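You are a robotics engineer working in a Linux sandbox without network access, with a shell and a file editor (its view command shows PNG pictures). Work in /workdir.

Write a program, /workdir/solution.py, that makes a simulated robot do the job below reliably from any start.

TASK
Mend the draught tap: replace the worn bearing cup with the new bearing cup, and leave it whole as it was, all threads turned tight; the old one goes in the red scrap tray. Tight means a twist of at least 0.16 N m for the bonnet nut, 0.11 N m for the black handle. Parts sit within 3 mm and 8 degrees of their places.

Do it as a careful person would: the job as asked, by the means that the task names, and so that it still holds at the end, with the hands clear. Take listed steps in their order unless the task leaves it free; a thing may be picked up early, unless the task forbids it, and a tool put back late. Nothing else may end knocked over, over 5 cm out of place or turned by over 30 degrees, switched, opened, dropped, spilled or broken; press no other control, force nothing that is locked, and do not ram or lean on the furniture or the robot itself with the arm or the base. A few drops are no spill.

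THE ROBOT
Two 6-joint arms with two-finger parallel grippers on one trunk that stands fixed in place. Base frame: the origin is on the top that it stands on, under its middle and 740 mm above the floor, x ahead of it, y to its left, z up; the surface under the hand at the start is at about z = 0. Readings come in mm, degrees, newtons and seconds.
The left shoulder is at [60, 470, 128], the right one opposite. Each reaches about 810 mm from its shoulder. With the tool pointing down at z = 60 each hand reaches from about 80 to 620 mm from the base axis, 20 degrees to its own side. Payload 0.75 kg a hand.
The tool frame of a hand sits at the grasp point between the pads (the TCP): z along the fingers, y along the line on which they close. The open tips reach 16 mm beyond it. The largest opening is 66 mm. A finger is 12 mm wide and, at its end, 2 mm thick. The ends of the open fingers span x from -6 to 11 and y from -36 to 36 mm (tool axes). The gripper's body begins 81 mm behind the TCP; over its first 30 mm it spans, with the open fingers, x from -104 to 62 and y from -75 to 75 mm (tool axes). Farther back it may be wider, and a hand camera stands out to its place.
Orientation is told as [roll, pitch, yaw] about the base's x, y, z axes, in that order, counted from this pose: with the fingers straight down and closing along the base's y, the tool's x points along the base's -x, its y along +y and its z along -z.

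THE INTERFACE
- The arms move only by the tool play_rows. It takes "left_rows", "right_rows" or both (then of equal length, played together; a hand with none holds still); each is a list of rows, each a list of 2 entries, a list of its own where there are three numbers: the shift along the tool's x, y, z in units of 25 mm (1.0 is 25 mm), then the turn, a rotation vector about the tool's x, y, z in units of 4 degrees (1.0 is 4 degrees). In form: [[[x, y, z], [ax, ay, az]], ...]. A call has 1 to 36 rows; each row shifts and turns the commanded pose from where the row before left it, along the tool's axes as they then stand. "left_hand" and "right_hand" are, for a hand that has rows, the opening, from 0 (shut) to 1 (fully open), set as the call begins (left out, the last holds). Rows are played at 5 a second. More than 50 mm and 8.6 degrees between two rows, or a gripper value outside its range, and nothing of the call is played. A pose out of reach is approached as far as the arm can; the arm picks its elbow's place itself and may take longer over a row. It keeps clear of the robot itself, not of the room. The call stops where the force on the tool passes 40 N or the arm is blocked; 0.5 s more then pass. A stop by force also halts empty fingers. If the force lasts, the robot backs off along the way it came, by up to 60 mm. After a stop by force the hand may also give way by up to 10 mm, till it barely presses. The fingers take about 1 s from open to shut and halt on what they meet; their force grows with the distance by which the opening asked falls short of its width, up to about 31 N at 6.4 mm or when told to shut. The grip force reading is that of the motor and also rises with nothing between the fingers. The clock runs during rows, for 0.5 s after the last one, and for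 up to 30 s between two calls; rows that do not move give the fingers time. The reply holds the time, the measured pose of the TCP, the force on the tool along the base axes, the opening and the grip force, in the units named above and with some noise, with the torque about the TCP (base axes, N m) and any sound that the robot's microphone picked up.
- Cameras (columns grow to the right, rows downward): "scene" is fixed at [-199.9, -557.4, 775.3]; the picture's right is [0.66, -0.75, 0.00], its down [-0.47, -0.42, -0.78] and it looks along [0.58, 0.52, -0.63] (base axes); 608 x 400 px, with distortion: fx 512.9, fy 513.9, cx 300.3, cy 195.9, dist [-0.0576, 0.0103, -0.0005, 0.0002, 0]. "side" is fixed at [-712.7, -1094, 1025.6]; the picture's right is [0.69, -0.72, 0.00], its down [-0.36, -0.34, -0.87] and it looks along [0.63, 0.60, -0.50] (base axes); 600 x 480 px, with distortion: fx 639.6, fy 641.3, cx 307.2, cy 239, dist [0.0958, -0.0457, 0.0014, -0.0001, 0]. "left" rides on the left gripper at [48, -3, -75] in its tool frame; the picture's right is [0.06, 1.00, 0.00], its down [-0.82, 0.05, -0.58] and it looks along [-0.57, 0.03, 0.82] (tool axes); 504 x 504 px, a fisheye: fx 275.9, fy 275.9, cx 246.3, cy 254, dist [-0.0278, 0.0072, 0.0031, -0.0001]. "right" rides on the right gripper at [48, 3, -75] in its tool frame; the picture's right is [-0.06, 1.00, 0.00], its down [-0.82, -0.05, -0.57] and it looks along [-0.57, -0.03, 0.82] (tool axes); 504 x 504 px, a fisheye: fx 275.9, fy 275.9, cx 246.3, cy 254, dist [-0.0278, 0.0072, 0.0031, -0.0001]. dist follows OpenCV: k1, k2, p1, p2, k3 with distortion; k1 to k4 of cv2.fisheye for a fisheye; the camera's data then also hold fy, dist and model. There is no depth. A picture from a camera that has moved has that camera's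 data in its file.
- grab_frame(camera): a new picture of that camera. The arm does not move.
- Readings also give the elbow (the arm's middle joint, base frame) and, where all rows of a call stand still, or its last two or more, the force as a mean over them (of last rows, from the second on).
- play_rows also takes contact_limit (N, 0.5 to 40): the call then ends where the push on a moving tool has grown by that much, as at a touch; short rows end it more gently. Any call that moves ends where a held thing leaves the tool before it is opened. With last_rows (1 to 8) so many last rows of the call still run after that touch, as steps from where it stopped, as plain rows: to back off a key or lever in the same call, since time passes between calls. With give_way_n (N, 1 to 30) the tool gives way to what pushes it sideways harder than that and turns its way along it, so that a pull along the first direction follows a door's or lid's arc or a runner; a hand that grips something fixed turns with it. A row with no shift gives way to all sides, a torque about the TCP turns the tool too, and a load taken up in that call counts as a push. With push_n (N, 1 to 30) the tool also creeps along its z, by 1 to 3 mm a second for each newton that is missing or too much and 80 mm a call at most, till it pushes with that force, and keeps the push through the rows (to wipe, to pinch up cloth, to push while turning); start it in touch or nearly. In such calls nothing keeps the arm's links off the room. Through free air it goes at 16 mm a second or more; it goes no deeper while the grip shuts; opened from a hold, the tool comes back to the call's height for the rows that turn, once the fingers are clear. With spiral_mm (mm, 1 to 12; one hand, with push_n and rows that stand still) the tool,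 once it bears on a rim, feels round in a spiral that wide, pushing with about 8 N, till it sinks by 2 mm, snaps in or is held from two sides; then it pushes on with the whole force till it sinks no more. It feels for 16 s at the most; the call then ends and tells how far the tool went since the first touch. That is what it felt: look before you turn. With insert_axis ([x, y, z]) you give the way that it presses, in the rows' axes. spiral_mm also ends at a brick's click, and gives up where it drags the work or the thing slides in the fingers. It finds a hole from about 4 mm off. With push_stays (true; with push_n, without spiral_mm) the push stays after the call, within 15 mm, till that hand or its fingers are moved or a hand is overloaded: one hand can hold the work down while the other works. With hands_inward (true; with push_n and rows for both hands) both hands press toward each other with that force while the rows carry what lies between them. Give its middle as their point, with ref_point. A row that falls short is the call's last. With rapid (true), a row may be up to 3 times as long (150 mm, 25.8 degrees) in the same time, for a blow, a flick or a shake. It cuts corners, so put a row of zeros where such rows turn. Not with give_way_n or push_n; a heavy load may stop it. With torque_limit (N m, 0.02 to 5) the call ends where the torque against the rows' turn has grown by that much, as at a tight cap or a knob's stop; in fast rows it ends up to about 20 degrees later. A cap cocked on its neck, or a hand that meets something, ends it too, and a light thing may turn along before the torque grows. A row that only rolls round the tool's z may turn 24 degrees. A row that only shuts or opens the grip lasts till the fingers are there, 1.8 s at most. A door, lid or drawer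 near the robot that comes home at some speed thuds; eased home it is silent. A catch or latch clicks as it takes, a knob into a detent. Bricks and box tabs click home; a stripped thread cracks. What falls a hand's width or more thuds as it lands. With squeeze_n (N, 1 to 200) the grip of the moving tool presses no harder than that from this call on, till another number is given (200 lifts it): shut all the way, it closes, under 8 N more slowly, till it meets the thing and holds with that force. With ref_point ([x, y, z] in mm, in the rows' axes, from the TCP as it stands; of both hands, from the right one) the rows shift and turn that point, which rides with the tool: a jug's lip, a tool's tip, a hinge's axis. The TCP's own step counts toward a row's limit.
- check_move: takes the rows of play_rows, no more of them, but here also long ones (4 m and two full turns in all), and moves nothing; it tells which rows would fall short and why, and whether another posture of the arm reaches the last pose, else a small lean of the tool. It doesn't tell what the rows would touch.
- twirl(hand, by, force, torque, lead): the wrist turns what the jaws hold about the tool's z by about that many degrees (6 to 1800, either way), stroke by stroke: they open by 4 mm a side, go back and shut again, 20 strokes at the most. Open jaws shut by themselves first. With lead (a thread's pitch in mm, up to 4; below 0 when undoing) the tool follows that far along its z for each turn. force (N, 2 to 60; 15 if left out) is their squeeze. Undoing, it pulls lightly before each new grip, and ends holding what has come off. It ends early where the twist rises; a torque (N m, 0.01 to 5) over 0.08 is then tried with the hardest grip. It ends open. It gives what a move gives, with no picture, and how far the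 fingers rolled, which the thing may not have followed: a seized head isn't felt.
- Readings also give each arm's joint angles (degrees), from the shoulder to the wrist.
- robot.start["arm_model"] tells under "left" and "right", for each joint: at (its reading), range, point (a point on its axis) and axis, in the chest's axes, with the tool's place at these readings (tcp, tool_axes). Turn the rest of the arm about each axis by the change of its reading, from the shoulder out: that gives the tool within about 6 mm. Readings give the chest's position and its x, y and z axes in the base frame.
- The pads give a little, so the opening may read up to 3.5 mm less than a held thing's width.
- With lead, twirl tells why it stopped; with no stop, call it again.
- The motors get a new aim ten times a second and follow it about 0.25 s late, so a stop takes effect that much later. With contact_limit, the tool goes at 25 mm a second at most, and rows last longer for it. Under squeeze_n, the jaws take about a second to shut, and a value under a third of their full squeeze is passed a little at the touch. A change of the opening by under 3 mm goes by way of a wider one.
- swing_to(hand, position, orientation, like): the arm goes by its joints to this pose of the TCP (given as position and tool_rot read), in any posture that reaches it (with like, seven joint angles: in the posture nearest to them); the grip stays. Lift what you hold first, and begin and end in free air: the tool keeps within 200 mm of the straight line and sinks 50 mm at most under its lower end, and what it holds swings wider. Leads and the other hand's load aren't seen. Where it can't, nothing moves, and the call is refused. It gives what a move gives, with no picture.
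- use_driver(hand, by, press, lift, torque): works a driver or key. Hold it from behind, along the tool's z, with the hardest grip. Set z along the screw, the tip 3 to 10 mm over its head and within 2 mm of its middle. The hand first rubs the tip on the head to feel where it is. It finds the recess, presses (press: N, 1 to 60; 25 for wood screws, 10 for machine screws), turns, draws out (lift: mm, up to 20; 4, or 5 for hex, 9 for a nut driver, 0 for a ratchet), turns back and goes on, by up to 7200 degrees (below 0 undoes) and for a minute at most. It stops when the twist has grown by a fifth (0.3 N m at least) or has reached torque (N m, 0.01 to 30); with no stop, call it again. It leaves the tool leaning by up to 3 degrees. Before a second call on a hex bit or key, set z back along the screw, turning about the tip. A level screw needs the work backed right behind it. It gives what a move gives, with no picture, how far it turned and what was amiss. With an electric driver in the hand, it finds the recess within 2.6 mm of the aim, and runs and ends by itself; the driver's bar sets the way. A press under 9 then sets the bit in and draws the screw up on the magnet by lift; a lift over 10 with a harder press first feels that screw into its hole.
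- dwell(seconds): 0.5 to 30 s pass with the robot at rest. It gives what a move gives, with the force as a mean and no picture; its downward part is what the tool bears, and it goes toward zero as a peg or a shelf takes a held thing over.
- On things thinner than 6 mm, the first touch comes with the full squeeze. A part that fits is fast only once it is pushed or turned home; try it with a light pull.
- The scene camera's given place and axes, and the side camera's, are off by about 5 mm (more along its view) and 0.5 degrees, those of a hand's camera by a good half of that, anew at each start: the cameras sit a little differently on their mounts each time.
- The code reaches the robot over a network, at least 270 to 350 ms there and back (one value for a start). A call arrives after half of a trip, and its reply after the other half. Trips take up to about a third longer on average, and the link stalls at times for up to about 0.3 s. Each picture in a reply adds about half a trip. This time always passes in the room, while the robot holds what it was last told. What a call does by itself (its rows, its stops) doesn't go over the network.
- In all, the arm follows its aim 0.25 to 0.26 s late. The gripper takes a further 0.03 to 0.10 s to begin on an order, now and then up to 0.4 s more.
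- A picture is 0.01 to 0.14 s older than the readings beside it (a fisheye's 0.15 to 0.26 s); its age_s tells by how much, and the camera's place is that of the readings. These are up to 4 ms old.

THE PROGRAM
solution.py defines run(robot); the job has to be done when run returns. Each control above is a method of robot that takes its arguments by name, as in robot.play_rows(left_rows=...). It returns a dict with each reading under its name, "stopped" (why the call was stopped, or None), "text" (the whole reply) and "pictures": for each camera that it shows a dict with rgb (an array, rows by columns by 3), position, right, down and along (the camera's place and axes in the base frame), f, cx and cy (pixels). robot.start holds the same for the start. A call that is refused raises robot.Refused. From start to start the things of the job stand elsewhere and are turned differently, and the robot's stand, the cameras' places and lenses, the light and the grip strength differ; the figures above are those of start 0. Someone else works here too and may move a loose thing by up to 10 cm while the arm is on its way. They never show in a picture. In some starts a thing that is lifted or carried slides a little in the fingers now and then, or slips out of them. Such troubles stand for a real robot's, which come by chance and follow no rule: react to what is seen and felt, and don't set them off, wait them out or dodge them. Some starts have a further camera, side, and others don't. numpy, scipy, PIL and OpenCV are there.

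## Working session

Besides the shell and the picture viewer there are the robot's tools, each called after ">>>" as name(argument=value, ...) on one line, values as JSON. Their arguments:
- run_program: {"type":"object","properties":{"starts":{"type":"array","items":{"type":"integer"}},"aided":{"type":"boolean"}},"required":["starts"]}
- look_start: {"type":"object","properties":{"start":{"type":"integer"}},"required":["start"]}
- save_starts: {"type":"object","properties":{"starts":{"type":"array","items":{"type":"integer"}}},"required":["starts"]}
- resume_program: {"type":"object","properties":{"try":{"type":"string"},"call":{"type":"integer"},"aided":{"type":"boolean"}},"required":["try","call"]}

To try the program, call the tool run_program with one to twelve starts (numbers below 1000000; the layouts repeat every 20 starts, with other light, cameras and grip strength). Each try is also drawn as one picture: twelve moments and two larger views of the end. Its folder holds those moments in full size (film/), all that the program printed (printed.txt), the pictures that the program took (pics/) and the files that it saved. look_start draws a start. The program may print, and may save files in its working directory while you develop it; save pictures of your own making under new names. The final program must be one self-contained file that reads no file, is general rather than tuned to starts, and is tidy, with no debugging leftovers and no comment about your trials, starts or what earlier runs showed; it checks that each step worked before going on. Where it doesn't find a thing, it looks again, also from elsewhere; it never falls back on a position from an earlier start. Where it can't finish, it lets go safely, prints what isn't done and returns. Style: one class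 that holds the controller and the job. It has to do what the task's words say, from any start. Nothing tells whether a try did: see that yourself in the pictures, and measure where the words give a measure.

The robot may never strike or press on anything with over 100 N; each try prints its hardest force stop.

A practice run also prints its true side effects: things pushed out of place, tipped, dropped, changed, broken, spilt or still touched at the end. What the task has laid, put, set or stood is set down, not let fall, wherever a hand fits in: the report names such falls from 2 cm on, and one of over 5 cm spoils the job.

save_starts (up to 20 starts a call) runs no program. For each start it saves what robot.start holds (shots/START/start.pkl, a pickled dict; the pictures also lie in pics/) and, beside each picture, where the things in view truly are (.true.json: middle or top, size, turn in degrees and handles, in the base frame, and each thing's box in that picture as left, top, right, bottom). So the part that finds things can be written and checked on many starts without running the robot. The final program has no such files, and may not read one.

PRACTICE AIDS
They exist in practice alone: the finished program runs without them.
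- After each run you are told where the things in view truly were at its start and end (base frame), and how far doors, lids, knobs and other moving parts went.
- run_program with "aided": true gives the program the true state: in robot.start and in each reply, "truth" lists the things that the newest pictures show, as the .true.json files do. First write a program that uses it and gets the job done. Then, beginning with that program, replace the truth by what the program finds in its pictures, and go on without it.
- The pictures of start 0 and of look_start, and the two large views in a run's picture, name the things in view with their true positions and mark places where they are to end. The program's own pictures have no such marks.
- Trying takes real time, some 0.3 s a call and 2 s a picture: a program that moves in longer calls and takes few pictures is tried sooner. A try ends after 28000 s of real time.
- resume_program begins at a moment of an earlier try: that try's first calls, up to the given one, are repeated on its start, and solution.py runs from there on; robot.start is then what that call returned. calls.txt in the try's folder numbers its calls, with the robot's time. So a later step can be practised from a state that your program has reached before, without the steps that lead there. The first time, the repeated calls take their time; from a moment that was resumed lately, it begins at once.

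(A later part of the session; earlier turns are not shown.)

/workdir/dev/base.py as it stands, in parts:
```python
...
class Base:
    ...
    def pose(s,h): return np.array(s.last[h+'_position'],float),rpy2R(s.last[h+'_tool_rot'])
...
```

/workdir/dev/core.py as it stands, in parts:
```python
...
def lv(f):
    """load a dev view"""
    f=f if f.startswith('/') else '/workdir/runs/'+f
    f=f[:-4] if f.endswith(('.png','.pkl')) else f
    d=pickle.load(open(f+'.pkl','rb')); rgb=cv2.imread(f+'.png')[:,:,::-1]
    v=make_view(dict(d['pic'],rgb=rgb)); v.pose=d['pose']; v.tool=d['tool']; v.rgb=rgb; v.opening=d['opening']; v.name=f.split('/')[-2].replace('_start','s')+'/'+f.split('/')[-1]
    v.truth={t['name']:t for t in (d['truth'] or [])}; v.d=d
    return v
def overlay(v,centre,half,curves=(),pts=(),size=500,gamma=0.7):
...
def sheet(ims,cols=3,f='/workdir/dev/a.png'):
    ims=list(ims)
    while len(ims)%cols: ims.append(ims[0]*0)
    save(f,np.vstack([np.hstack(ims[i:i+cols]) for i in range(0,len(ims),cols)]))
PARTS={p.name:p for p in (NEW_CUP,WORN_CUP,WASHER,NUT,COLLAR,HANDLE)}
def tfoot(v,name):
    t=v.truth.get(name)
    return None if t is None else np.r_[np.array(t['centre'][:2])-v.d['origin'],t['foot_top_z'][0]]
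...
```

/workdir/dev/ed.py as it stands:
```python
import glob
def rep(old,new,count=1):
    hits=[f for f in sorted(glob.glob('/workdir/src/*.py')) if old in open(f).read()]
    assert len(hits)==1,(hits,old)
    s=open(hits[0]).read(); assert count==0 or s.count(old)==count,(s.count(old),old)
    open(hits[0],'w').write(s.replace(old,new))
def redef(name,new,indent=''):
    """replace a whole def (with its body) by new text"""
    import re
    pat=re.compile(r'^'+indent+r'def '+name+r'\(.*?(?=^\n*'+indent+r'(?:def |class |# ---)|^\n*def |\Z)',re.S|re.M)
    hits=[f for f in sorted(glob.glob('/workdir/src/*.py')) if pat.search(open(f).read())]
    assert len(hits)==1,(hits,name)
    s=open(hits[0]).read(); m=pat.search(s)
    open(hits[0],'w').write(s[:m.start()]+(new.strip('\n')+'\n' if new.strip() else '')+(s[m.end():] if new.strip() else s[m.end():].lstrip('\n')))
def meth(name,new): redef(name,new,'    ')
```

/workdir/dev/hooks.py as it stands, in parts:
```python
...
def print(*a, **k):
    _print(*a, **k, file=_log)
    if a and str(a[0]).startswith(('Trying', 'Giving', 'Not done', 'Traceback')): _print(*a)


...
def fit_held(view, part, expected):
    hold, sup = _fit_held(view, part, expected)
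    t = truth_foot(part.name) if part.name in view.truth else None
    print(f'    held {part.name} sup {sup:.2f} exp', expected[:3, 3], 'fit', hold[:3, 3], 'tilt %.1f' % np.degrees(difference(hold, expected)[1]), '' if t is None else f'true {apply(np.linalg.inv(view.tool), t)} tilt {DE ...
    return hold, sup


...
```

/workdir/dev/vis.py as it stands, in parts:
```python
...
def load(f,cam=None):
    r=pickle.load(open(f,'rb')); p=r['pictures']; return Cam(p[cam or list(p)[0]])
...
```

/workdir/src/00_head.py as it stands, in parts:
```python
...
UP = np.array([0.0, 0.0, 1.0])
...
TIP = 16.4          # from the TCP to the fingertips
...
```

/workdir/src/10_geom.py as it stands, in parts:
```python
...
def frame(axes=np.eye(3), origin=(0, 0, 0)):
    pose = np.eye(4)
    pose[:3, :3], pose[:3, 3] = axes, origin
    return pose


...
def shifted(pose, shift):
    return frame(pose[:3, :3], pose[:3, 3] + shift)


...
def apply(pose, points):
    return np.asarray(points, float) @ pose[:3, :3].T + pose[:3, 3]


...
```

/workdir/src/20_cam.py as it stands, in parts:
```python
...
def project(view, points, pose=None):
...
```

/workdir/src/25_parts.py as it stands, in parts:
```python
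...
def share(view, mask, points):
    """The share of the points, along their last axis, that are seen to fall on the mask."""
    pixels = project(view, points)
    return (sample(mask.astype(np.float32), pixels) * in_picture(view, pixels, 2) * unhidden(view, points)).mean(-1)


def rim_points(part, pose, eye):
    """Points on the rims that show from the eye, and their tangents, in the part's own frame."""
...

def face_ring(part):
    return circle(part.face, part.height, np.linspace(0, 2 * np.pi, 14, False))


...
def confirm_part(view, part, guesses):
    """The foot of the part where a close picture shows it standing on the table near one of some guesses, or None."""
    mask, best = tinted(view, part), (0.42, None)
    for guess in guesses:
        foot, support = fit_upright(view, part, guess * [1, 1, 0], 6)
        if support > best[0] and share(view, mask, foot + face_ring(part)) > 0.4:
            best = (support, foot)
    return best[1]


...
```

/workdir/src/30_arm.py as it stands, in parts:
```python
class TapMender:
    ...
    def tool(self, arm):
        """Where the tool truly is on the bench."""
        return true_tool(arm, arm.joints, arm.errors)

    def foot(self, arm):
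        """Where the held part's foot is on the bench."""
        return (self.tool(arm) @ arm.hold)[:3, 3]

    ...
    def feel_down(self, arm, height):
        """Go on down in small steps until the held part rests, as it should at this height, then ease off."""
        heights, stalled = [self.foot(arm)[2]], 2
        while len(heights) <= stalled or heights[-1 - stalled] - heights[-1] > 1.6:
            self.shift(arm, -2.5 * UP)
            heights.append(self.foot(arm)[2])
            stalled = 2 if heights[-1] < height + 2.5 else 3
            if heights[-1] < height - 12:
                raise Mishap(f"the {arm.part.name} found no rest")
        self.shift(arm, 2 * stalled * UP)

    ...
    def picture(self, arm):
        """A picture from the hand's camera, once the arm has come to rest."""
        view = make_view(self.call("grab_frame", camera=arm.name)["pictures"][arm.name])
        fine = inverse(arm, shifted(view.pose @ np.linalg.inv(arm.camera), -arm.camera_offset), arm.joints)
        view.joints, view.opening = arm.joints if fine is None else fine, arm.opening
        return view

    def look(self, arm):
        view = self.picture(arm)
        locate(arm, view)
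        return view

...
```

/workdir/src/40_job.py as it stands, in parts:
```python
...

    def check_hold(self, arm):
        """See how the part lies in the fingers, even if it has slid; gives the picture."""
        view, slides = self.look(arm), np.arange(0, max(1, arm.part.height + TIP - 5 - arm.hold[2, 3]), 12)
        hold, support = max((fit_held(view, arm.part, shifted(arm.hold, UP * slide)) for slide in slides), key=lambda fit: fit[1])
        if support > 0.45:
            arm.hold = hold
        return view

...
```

View /workdir/dev/a.png

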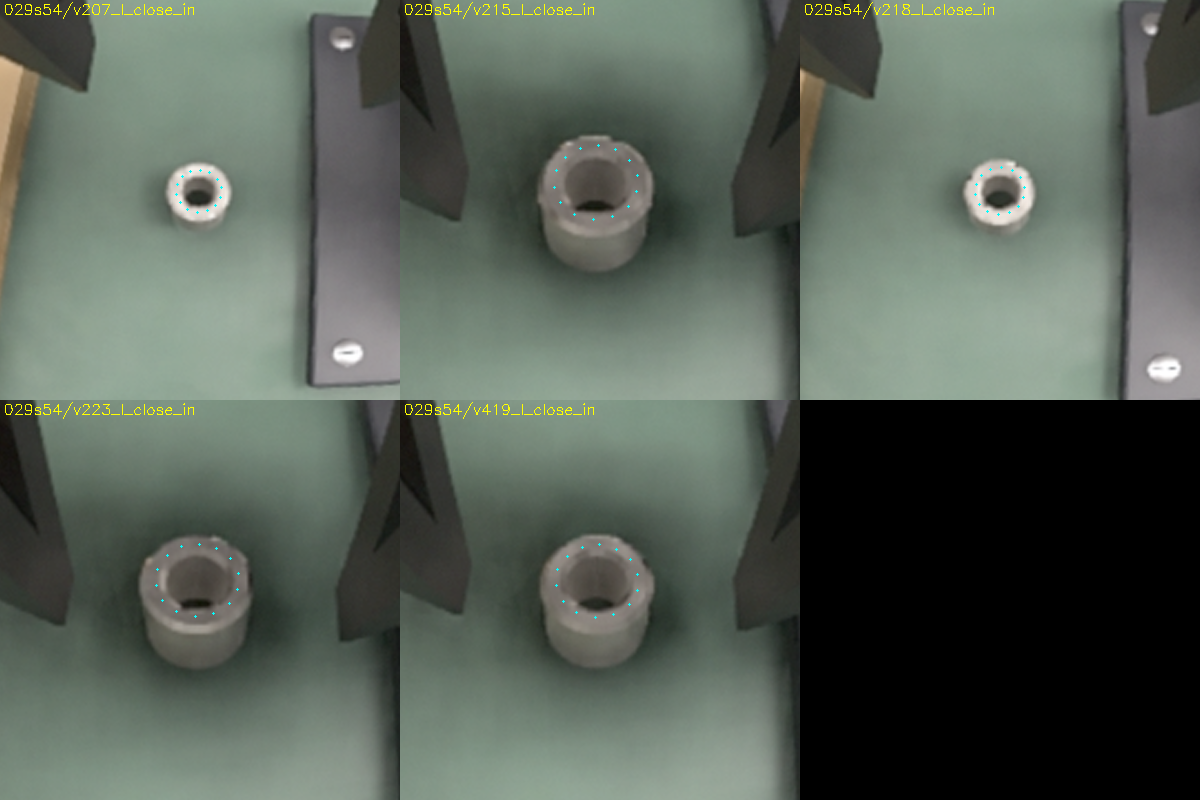

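```bash
cd /workdir/dev; cat > r7.py <<'E'
from core import *
ims=[]
for f in sorted(glob.glob('/workdir/runs/029_start48/v*check_hold.pkl'))+sorted(glob.glob('/workdir/runs/026_start38/v*check_hold.pkl'))+sorted(glob.glob('/workdir/runs/029_start5[0-3]/v*check_hold.pkl')):
    d=pickle.load(open(f,'rb'))
    if d['part'] not in ('black handle','bonnet nut'): continue
    v=lv(f); part=PARTS[d['part']]; t=tfoot(v,part.name)
    H=d['hold'] if '48' not in v.name else frame(np.diag([-1,1,-1.]),[0,0,54])
    out=[fit_held(v,part,shifted(H,UP*(s-H[2,3]))) for s in np.arange(TIP+4,part.height+TIP,10)]
    print(v.name,part.name[-6:],'exp %.0f'%d['hold'][2,3],'true',None if t is None else '%.0f'%apply(np.linalg.inv(v.tool),t)[2],' '.join('%.0f:%.2f'%(h[2,3],s) for h,s in out))
    if len(ims)<3:
        h=max(out,key=lambda o:o[1])[0]; P=v.tool@h
        ims.append(overlay(v,np.array([246,200]),200,[project(v,apply(P,rim_points(part,P,v.pose[:3,3])[0]))],size=500))
sheet(ims,3)
E
python3 r7.py
```

```text
029s48/v059_l_check_hold handle exp 51 true 54 20:0.30 26:0.27 42:0.43 55:0.86 55:0.87 66:0.40 81:0.50 90:0.42
029s48/v074_l_check_hold handle exp 55 true 33 26:0.45 34:0.80 34:0.79 47:0.42 60:0.33 70:0.42 81:0.44 90:0.48
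029s48/v090_l_check_hold handle exp 81 true 33 25:0.45 34:0.78 34:0.79 47:0.38 62:0.34 71:0.38 83:0.48 89:0.39
029s48/v105_l_check_hold handle exp 83 true 33 25:0.43 34:0.81 34:0.82 47:0.40 63:0.35 71:0.39 83:0.45 89:0.42
029s48/v120_l_check_hold handle exp 83 true 34 26:0.43 34:0.81 34:0.84 47:0.40 61:0.34 69:0.37 83:0.45 88:0.42
029s48/v135_l_check_hold handle exp 84 true 34 25:0.46 34:0.75 34:0.79 47:0.40 61:0.32 70:0.39 83:0.46 88:0.46
026s38/v059_l_check_hold handle exp 50 true 53 20:0.29 31:0.26 40:0.49 53:0.83 53:0.85 73:0.47 82:0.44 90:0.52
026s38/v066_l_check_hold handle exp 53 true 89 20:0.30 31:0.38 38:0.32 49:0.34 63:0.35 72:0.40 81:0.51 90:0.58
026s38/v106_l_check_hold handle exp 51 true 52 21:0.33 26:0.33 42:0.44 53:0.89 54:0.66 70:0.38 83:0.45 91:0.53
026s38/v108_l_check_hold handle exp 53 true 53 21:0.31 27:0.34 45:0.56 53:0.88 53:0.87 71:0.38 83:0.43 91:0.48
026s38/v173_l_check_hold et nut exp 25 true 20 19:0.81 20:0.82 39:0.54
026s38/v337_l_check_hold et nut exp 24 true 24 23:0.77 24:0.77 43:0.56
026s38/v339_l_check_hold et nut exp 24 true 25 24:0.94 24:0.93 39:0.30
026s38/v449_l_check_hold handle exp 50 true 50 21:0.32 36:0.37 43:0.51 50:0.83 56:0.54 71:0.42 82:0.43 92:0.52
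026s38/v451_l_check_hold handle exp 50 true 50 19:0.30 27:0.32 45:0.65 50:0.88 57:0.54 71:0.37 82:0.42 90:0.45
029s50/v060_l_check_hold handle exp 52 true 51 19:0.39 36:0.35 42:0.50 52:0.89 54:0.61 69:0.43 78:0.46 91:0.45
029s50/v127_l_check_hold et nut exp 23 true 17 17:0.74 24:0.46 40:0.48
029s50/v364_l_check_hold et nut exp 23 true 23 22:0.76 22:0.80 42:0.56
029s50/v366_l_check_hold et nut exp 22 true 24 22:0.85 23:0.84 45:0.46
029s50/v486_l_check_hold handle exp 49 true 49 17:0.36 35:0.41 44:0.48 49:0.86 56:0.57 71:0.46 80:0.42 90:0.38
029s50/v488_l_check_hold handle exp 49 true 49 19:0.37 35:0.42 44:0.48 49:0.92 60:0.54 72:0.38 78:0.37 90:0.44
029s51/v059_l_check_hold handle exp 48 true 48 21:0.30 37:0.44 43:0.45 50:0.83 55:0.55 72:0.40 83:0.46 89:0.48
029s51/v205_l_check_hold et nut exp 22 true 25 23:0.80 24:0.77 43:0.47
029s51/v419_l_check_hold et nut exp 25 true 25 24:0.78 24:0.78 40:0.45
029s51/v421_l_check_hold et nut exp 24 true 26 24:0.93 24:0.93 34:0.43
029s51/v538_l_check_hold handle exp 49 true 49 15:0.34 34:0.31 43:0.48 50:0.82 56:0.49 71:0.38 81:0.47 89:0.50
029s51/v540_l_check_hold handle exp 49 true 49 19:0.30 29:0.30 47:0.57 49:0.79 58:0.63 72:0.38 82:0.39 90:0.45
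029s52/v057_r_check_hold handle exp 50 true 53 17:0.32 27:0.34 46:0.58 53:0.90 57:0.64 71:0.38 80:0.40 92:0.48
029s52/v128_r_check_hold et nut exp 26 true 23 21:0.79 22:0.77 42:0.51
029s52/v328_r_check_hold et nut exp 23 true 24 22:0.85 23:0.80 38:0.43
029s52/v330_r_check_hold et nut exp 23 true 26 24:0.83 25:0.83 37:0.35
029s52/v445_r_check_hold handle exp 50 true 49 21:0.25 36:0.37 45:0.59 50:0.84 57:0.51 71:0.35 79:0.34 94:0.51
029s52/v447_r_check_hold handle exp 50 true 46 16:0.22 32:0.42 46:0.88 46:0.87 56:0.53 69:0.42 81:0.38 91:0.53
029s53/v057_l_check_hold handle exp 53 true 45 14:0.34 34:0.51 40:0.64 45:0.79 62:0.40 71:0.40 80:0.37 90:0.40
029s53/v124_l_check_hold et nut exp 23 true 25 23:0.77 26:0.64 41:0.44
029s53/v350_l_check_hold et nut exp 23 true 24 22:0.82 25:0.63 40:0.40
029s53/v352_l_check_hold et nut exp 22 true 24 22:0.88 23:0.86 38:0.42
029s53/v463_l_check_hold handle exp 49 true 48 20:0.33 36:0.45 46:0.61 49:0.84 58:0.49 70:0.45 80:0.42 90:0.41
029s53/v465_l_check_hold handle exp 49 true 48 21:0.37 37:0.39 48:0.74 48:0.78 54:0.58 72:0.30 81:0.40 91:0.45
```

View /workdir/dev/a.png

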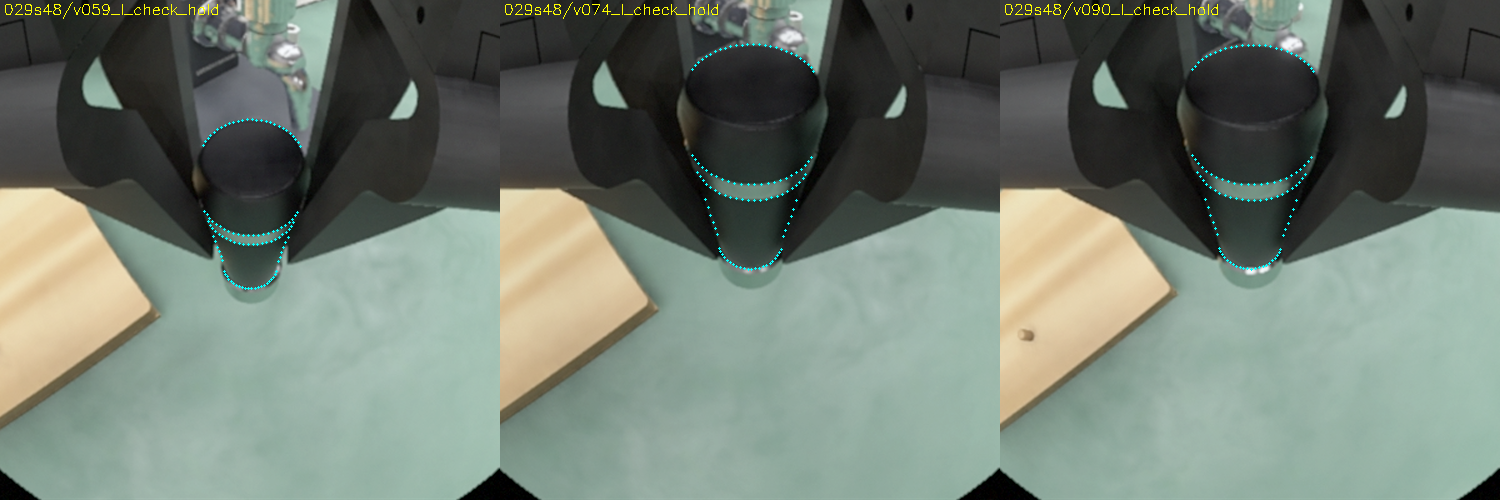

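```bash
cd /workdir/dev; cat > e9.py <<'E'
from ed import *
meth('check_hold','''
    def check_hold(self, arm):
        """See how the part lies in the fingers; gives the picture."""
        view = self.look(arm)
        arm.hold = find_held(view, arm.part, arm.hold)
        return view
''')
rep('''def face_ring(part):''','''def find_held(view, part, expected):
    """A held part's pose in the tool's frame, even if it has slid along the fingers; else the expected one."""
    best = (0.45, expected)
    for slide in range(-70, 80, 10):
        if slide == 0 or TIP - 2 < expected[2, 3] + slide < TIP + part.height:
            hold, support = fit_held(view, part, shifted(expected, UP * slide))
            best = max(best, (support - 0.08 * (slide != 0), hold), key=lambda fit: fit[0])
    return best[1]


def face_ring(part):''')
rep('''        if support > best[0] and share(view, mask, foot + face_ring(part)) > 0.4:''',
    '''        if support > best[0] and (support > 0.68 or share(view, mask, foot + face_ring(part)) > 0.4):''')
rep('''        heights, stalled = [self.foot(arm)[2]], 2
''','''        heights, stalled = [self.foot(arm)[2]], 2
        lowest = height - max(12, self.tool(arm)[2, 3] - TIP - heights[0])
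''')
rep('if heights[-1] < height - 12:','if heights[-1] < lowest:')
E
python3 e9.py; cat > r14.py <<'E'
from core import *
from multiprocessing import Pool
def one(f):
    d=pickle.load(open(f,'rb'))
    if not d['part']: return
    v=lv(f); part=PARTS[d['part']]; t=tfoot(v,part.name)
    if t is None: return
    tz=apply(np.linalg.inv(v.tool),t); h=find_held(v,part,d['hold']); h0,s0=fit_held(v,part,d['hold'])
    return v.name,part.name,d['hold'][2,3],tz[2],h[2,3],h0[2,3],s0,h[0,3]-tz[0]
with Pool(2) as p: R=[r for r in p.map(one,sorted(glob.glob('/workdir/runs/02[689]*/v*check_hold.pkl'))) if r]
print(len(R))
for r in R:
    if abs(r[3]-r[4])>3.5 or abs(r[4]-r[5])>1.5 or abs(r[7])>3: print(r[0],r[1],'exp %.0f true %.0f got %.0f nominal %.0f sup %.2f dx %.1f'%r[2:])
E
python3 r14.py
```

```text
400
026s20/v457_l_check_hold brass collar exp 18 true 18 got 19 nominal 17 sup 0.78 dx -0.4
026s37/v183_l_check_hold worn bearing cup exp 27 true 29 got 29 nominal 29 sup 1.00 dx -4.0
026s38/v066_l_check_hold black handle exp 53 true 89 got 89 nominal 52 sup 0.36 dx 4.9
026s39/v147_l_check_hold friction washer exp 15 true 6 got 17 nominal 17 sup 0.56 dx -4.6
028s44/v296_l_check_hold new bearing cup exp 25 true 24 got 21 nominal 23 sup 0.70 dx 0.9
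029s48/v074_l_check_hold black handle exp 55 true 33 got 34 nominal 53 sup 0.40 dx 1.7
029s48/v090_l_check_hold black handle exp 81 true 33 got 34 nominal 83 sup 0.46 dx 6.1
029s48/v105_l_check_hold black handle exp 83 true 33 got 34 nominal 83 sup 0.46 dx 3.6
029s48/v120_l_check_hold black handle exp 83 true 34 got 34 nominal 84 sup 0.45 dx 4.3
029s48/v135_l_check_hold black handle exp 84 true 34 got 34 nominal 84 sup 0.41 dx 4.3
029s51/v205_l_check_hold bonnet nut exp 22 true 25 got 23 nominal 23 sup 0.80 dx 3.7
029s56/v305_l_check_hold bonnet nut exp 22 true 71 got 22 nominal 23 sup 0.13 dx 19.1
029s57/v175_l_check_hold worn bearing cup exp 27 true 30 got 30 nominal 30 sup 0.98 dx -4.3
029s58/v179_l_check_hold worn bearing cup exp 27 true 29 got 29 nominal 29 sup 0.88 dx -3.1
```

```bash
cd /workdir; wc -l src/*.py; cat dev/build.sh; cat src/00_head.py src/10_geom.py
```

```text
   83 src/00_head.py
  252 src/10_geom.py
  267 src/20_cam.py
  217 src/25_parts.py
  280 src/30_arm.py
  524 src/40_job.py
 1623 total
#!/bin/bash
# build.sh [extra] : development build with logging ; build.sh final : the clean program
cd /workdir
if [ "$1" = final ]; then cat src/*.py > solution.py; else cat src/*.py dev/hooks.py ${1:+dev/$1} > solution.py; fi
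python3 -c "import ast;ast.parse(open('solution.py').read())"; python3 -m pyflakes solution.py 2>/dev/null | head
"""Replace the bearing cup of the draught tap.

All lengths are in mm. Work is planned in the bench frame: its origin is on the table under the
lever, x runs from the spout to the back plate, z is up. Each arm keeps a Kalman estimate of its
own errors (joint offsets, sag, camera mount, place of the bench) from pictures of the tap's plate.
"""
import itertools
from collections import namedtuple
from types import SimpleNamespace

import cv2
import numpy as np
from scipy import ndimage
from scipy.spatial.transform import Rotation

HANDS = ("left", "right")
JOINTS = [0, 1, 3, 4, 5, 6]
UP = np.array([0.0, 0.0, 1.0])
FINGERS_DOWN = np.diag([-1.0, 1.0, -1.0])
FULL_OPENING = 66.0
TIP = 16.4          # from the TCP to the fingertips
WRIST = 199.7       # from the TCP back to the wrist's centre
REACH = 596.0       # from the shoulder to the wrist's centre, with the elbow still bent
ROLL_END = 165.0    # degrees that the wrist may roll either way

# An arm's errors: joint offsets, camera mount, sag per N m, and the base's place on the bench.
OFFSETS, MOUNT, SAG, BASE = slice(0, 6), slice(6, 12), slice(12, 16), slice(16, 22)
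ERROR_SPREAD = np.r_[np.radians([1, 1, 1, 2.5, 2.5, 4]), np.radians([0.45] * 3), 2.5, 2.5, 4,
                     np.radians([0.2, 0.2, 0.4, 0.4]), np.radians([0.3, 0.3, 4]), 30, 30, 5]
PLAY_SPREAD = np.r_[np.radians([0.08] * 3), 0.35, 0.35, 0.35]

# The tap and its stand.
PLATE = (-54.8, 75.8, -55.3, 55.3, 5.7)
SCREWS = np.array([[-43.8, -44, 5.7], [-43.8, 44, 5.7], [63.2, 44, 5.7], [63.2, -44, 5.7]])
HALF_TURN = np.array([[-1, 0, 0, 20.2], [0, -1, 0, 0], [0, 0, 1, 0], [0, 0, 0, 1]])
TRAY = (-60, 60, -45, 45, 28)
LEVER_TOP = 150.0
PITCH = 1.5
TILT = 40.0         # degrees that the hand leans to one side, then the other, to turn a part over

# Tints are bounds on red / green, blue / green and green, with the table's colour as 1.
WHITE = ((1.09, 1.75), (0.95, 1.6), (0.8, 9))
RED = ((2.4, 99), (0.85, 9), (0, 9))
PINK = ((1.7, 99), (0.98, 9), (0, 9))

# A part's heights count from its foot. face: the radius on its top at which its tint shows.
# seat: the foot's height in the whole tap. grip, width: the TCP's height and the opening where the fingers hold it.
# rims: radius, height, bearing from the camera and half width of the arcs that show as edges; width 0 is both flanks.
# thread: degrees that it surely turns freely, N m to tighten it by, and the height at which its bore begins.
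Thread = namedtuple("Thread", "run twist mouth")
Part = namedtuple("Part", "name radius height face seat grip width rims tint shiny thread", defaults=[False, None])
CUP_RIMS = ((9, 16.2, 180, 85), (5.3, 17, 0, 70), (8.9, 0.3, 0, 80))
NEW_CUP = Part("new bearing cup", 9, 17, 6.6, 95, 26.5, 17, CUP_RIMS, WHITE, True)
WORN_CUP = Part("worn bearing cup", 9, 17, 6.6, 95, 26.5, 17, CUP_RIMS, ((1.5, 2.7), (0.35, 0.95), (0.1, 9)))
WASHER = Part("friction washer", 11, 7, 7.8, 112, 17, 21, ((10.8, 6.3, 180, 85), (5.85, 7, 0, 70), (10.7, 0, 0, 80)), RED)
NUT = Part("bonnet nut", 17, 30, 10.9, 93, 24, 33, ((14.6, 29.7, 0, 180), (6.5, 29.8, 0, 180)),
           ((1.1, 1.7), (1.05, 2), (0.08, 9)), True, Thread(960, 0.23, 26))
COLLAR = Part("brass collar", 10, 12, 7.2, 124, 18.5, 19.3, ((9.6, 10.9, 180, 85), (5.25, 11, 0, 70), (10.1, 0.8, 0, 80)),
              ((1.1, 2.7), (0, 0.85), (0.1, 9)), True)
HANDLE = Part("black handle", 13, 75, 6.1, 137, 50, 21.5,
              ((10.8, 75, 180, 75), (12.4, 62.3, 0, 60), (12.1, 56.9, 0, 60), (9.8, 15.4, 0, 70))
              + tuple((8.1 + 0.07 * z, z, 90, 0) for z in range(22, 44, 4)),
              ((1.1, 2), (1.0, 2), (0, 1)), False, Thread(1260, 0.16, 0))
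LEVER = Part("lever", 4.75, LEVER_TOP, 0, 0, 0, 9.5,
             ((3.7, 150, 0, 180),) + tuple((4.75, z, 90, 0) for z in range(138, 148)), None)
UPTURNED_NUT = NUT._replace(rims=((16.6, 30.6, 0, 180), (13.8, 30.6, 0, 180), (6.5, 3, 180, 90)))

# Places to look round from, in the base frame: x, y toward the arm's own side, z and yaw.
LOOKOUTS = ((250, 230, 290, -10), (270, 170, 290, -60), (270, 150, 290, -120),
            (330, 330, 290, -25), (200, 90, 280, -15), (400, 200, 280, -100), (300, 330, 290, -165))

# The chart of the table.
CELL = 5.0
CHART = np.stack(np.meshgrid(np.arange(-400, 450, CELL), np.arange(-600, 600, CELL), [0.0], indexing="ij"), -1)[:, :, 0]


class Mishap(Exception):
    """A step went wrong and may be tried again."""


class Unfinished(Exception):
    """The job cannot go on."""


# ---------------------------------------------------------------- geometry

def rotation(vector):
    return cv2.Rodrigues(np.asarray(vector, float))[0]


def rotvec(matrix):
    return Rotation.from_matrix(matrix).as_rotvec()


def frame(axes=np.eye(3), origin=(0, 0, 0)):
    pose = np.eye(4)
    pose[:3, :3], pose[:3, 3] = axes, origin
    return pose


def nudged(pose, change):
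    """The pose turned about its origin by change[:3] and shifted by change[3:], in outer axes."""
    return frame(rotation(change[:3]) @ pose[:3, :3], pose[:3, 3] + change[3:])


def shifted(pose, shift):
    return frame(pose[:3, :3], pose[:3, 3] + shift)


def difference(pose, other):
    """The change that nudges other onto pose."""
    return np.r_[rotvec(pose[:3, :3] @ other[:3, :3].T), pose[:3, 3] - other[:3, 3]]


def apply(pose, points):
    return np.asarray(points, float) @ pose[:3, :3].T + pose[:3, 3]


def unit(vectors):
    return vectors / (np.linalg.norm(vectors, axis=-1, keepdims=True) + 1e-12)


def level_distance(points, other):
    return np.linalg.norm((np.asarray(points, float) - other)[..., :2], axis=-1)


def shortfall(value, wanted):
    return np.maximum(0, wanted - value)


def square_up(matrix):
    u, _, v = np.linalg.svd(np.asarray(matrix, float))
    return u @ v


def upright(point, yaw):
    """A tool pose with the fingers straight down."""
    return frame(rotation(UP * np.radians(yaw)) @ FINGERS_DOWN, point)


def tilted(part, middle, yaw, tilt):
    """A tool pose that holds a part's middle between the fingertips, tilted about the line on which they close."""
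    axes = rotation(UP * np.radians(yaw)) @ rotation([0, np.radians(tilt), 0]) @ FINGERS_DOWN
    return frame(axes, middle) @ frame(origin=[-3, 0, min(part.radius - 3.5, part.height / 2 + 1, 10) - TIP])


def held_pose(middle, up, height):
    """A part's pose in the tool's frame, from a point at some height over its foot and the way that is up for it."""
    up = unit(up * [1, 0, 1])
    return frame(np.transpose([np.cross([0, 1, 0], up), [0, 1, 0], up]), middle * [1, 0, 1] - up * height)


def bearing_of(vector):
    return np.degrees(np.arctan2(vector[1], vector[0]))


def jacobian(function, x, steps):
    base = function(x)
    return np.stack([(function(x + step) - base) / step.sum() for step in np.diag(steps)], -1)


def robust_fit(residuals, x, steps, mean, information, scale, rounds=5):
    """Gauss-Newton with Cauchy weights and a Gaussian prior; gives the estimate and its covariance."""
    for _ in range(rounds):
        r, slope = residuals(x), jacobian(residuals, x, steps)
        weighted = slope.T / (1 + (r / scale) ** 2)
        covariance = np.linalg.inv(weighted @ slope + information)
        x = x - covariance @ (weighted @ r + information @ (x - mean))
    return x, covariance


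def rectangle(x0, x1, y0, y1, z, spacing):
    """Points on a level rectangle's sides, clear of its corners, with their outward normals."""
    points, normals = [], []
    corners = np.array([[x0, y0, z], [x1, y0, z], [x1, y1, z], [x0, y1, z], [x0, y0, z]], float)
    for a, b in zip(corners, corners[1:]):
        length, along = np.linalg.norm(b - a), unit(b - a)
        for s in np.linspace(4, length - 4, int(length / spacing)):
            points.append(a + s * along)
            normals.append(np.cross(along, UP))
    return np.array(points), np.array(normals)


# ---------------------------------------------------------------- arm model

def make_arm(start, hand):
    model, chest = start["arm_model"][hand], np.array(start["chest position"], float)
    side = 1 if hand == "left" else -1
    camera_axes = [[0.0599 * side, -0.8167, -0.574], [0.9982, 0.0491 * side, 0.0344 * side], [0, -0.575, 0.8181]]
    return SimpleNamespace(
        name=hand, side=side,
        zero=np.radians(np.array(model["at"])[JOINTS]),
        limits=np.radians(np.array(model["range"])[JOINTS]),
        points=np.array(model["point"])[JOINTS] + chest,
        axes=unit(np.array(model["axis"])[JOINTS]),
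        home=frame(square_up(np.transpose(model["tool_axes"])), np.array(model["tcp"]) + chest),
        camera=frame(square_up(camera_axes), [47.7, -3.0 * side, -75.4]),
        bench=np.eye(4), errors=np.zeros(len(ERROR_SPREAD)), covariance=np.diag(ERROR_SPREAD ** 2),
        joints=np.radians(np.array(start[hand + "_joint angles"])[JOINTS]),
        droop=np.zeros(6), drag=np.zeros(6), part=None, hold=None, oriented=False, studied=False, parked=False)


def forward(arm, joints):
    """The tool pose at these joint angles, and a point and the axis of each joint."""
    pose, points, axes = np.eye(4), [], []
    for point, axis, angle in zip(arm.points, arm.axes, joints - arm.zero):
        points.append(apply(pose, point))
        axes.append(pose[:3, :3] @ axis)
        turn = rotation(axis * angle)
        pose = pose @ frame(turn, point - turn @ point)
    return pose @ arm.home, np.array(points), np.array(axes)


def inverse(arm, pose, guess):
    """The joint angles near guess that reach the pose, or None."""
    joints = np.array(guess, float)
    for _ in range(40):
        reached, points, axes = forward(arm, joints)
        miss = difference(pose, reached)
        if np.abs(miss[:3]).max() < 1e-6 and np.abs(miss[3:]).max() < 1e-3:
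            return joints
        slope = np.vstack([axes.T, np.cross(axes, reached[:3, 3] - points).T])
        step = np.linalg.lstsq(slope, miss, rcond=None)[0]
        joints += step / max(1, np.abs(step).max() / 0.3)
    return None


def joint_errors(arm, joints, errors):
    """How far the true joint angles lie from the read ones: fixed offsets plus sag under weight."""
    pose, points, axes = forward(arm, joints)
    centres = np.array([points[1] + points[2], points[2] + points[4], points[4] + pose[:3, 3]]) / 2
    weights = np.outer([-0.008, -0.007, -0.010], UP)
    loads = [np.cross(centres[k:] - points[j], weights[k:]).sum(0) @ axes[j]
             for j, k in ((1, 0), (2, 1), (3, 2), (4, 2))]
    return errors[OFFSETS] + np.r_[0, errors[SAG] * loads, 0]


def base_pose(arm, errors):
    return frame(rotation(errors[BASE][:3]), errors[BASE][3:]) @ arm.bench


def true_tool(arm, joints, errors):
    return base_pose(arm, errors) @ forward(arm, joints + joint_errors(arm, joints, errors))[0]


def true_camera(arm, joints, errors):
    return true_tool(arm, joints, errors) @ nudged(arm.camera, errors[MOUNT])


def joints_for(arm, pose, guess):
    """The joint readings at which the tool truly has this bench pose, or None."""
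    joints = inverse(arm, np.linalg.inv(base_pose(arm, arm.errors)) @ pose, guess)
    return None if joints is None else joints - joint_errors(arm, joints, arm.errors)


def learn(arm, slope, prior, change, posterior):
    """Fold a fit of some quantities that depend on the errors into the arm's estimate."""
    gain = arm.covariance @ slope.T @ np.linalg.inv(prior)
    arm.errors = arm.errors + gain @ change
    covariance = arm.covariance - gain @ (prior - posterior) @ gain.T
    arm.covariance = (covariance + covariance.T) / 2


# ---------------------------------------------------------------- reach and paths

def shoulder(arm):
    return apply(base_pose(arm, arm.errors), arm.points[1])


def lean_of(pose):
    return np.degrees(np.arccos(min(1, abs(pose[2, 2]))))


def within_reach(arm, pose, pivot=None):
    """The pose, leaned outward about a point (or the TCP) no more than the arm needs to reach it."""
    pivot, root = pose[:3, 3] if pivot is None else pivot, shoulder(arm)
    axis = unit(np.cross(pivot - root, UP))
    for lean in np.radians(np.arange(0, 50, 0.5)):
        turn = rotation(axis * lean)
        leaned = frame(turn, pivot - turn @ pivot) @ pose
        if np.linalg.norm(apply(leaned, [0, 0, -WRIST]) - root) <= REACH:
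            break
    return leaned


def posture(arm, pose):
    """The joint readings, elbow up and within their ranges, at which the tool has this bench pose, or None."""
    local = np.linalg.inv(base_pose(arm, arm.errors)) @ pose
    x, y, _ = apply(local, [0, 0, -WRIST]) - arm.points[1]
    guess = np.r_[-arm.side * np.arctan2(y, x), np.radians([10, 70, 0, 100, 0])]
    unrolled, _, axes = forward(arm, guess)
    guess[5] = np.arctan2(np.cross(unrolled[:3, 1], local[:3, 1]) @ axes[5], unrolled[:3, 1] @ local[:3, 1])
    joints = joints_for(arm, pose, guess)
    if joints is None:
        return None
    joints = (joints + np.pi) % (2 * np.pi) - np.pi
    inside = (joints > arm.limits[:, 0] + 0.06) & (joints < arm.limits[:, 1] - 0.06)
    return joints if inside.all() else None


def rows_needed(start, end, pace):
    change = difference(end, start)
    return max(np.linalg.norm(change[3:]) / pace, np.degrees(np.linalg.norm(change[:3])) / 8)


def line(start, end, pace):
    """Poses from just after start to end, pace mm and 8 degrees apart at most."""
    count = int(np.ceil(max(1, rows_needed(start, end, pace))))
    return [nudged(start, difference(end, start) * (k + 1) / count) for k in range(count)]


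def joint_line(arm, start, end, pace):
    """Joint angles from just after start to end, between which the tool goes pace mm and 8 degrees at most."""
    poses = [forward(arm, joints)[0] for joints in np.linspace(start, end, 7)]
    count = int(np.ceil(max(1, 6.3 * max(rows_needed(a, b, pace) for a, b in zip(poses, poses[1:])))))
    return list(np.linspace(start, end, count + 1)[1:])


def shrinking_spiral(arm, aim, rows=14):
    """Aims that shake the joints' friction out, so that the tool comes to rest close to the aim."""
    outward = unit((aim[:3, 3] - arm.points[1]) * [1, 1, 0])
    across = 5 * np.cross(UP, outward) + 8 * UP
    return [shifted(aim, (6 * outward * np.cos(k * np.pi / 2) + across * np.sin(k * np.pi / 2)) * (1 - k / rows))
            for k in range(rows + 1)]


def gripper_points(opening):
    """Points on the fingers and the gripper's body, in the tool's frame."""
    points = [[x, y, -81] for x in np.linspace(-104, 62, 9) for y in np.linspace(-75, 75, 8)]
    points += [[x, y, -62] for x in (48, 72) for y in (-18, 18)]
    for share, side, (front, outer) in itertools.product(np.linspace(0, 1, 6), (-1, 1), np.ndindex(2, 2)):
        x = 11 + 20 * share if front else -6 - 14 * share
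        points.append([x, side * (opening / 2 + outer * (3 + 39 * share ** 1.5)), TIP - 97 * share])
    return np.array(points, float)
```

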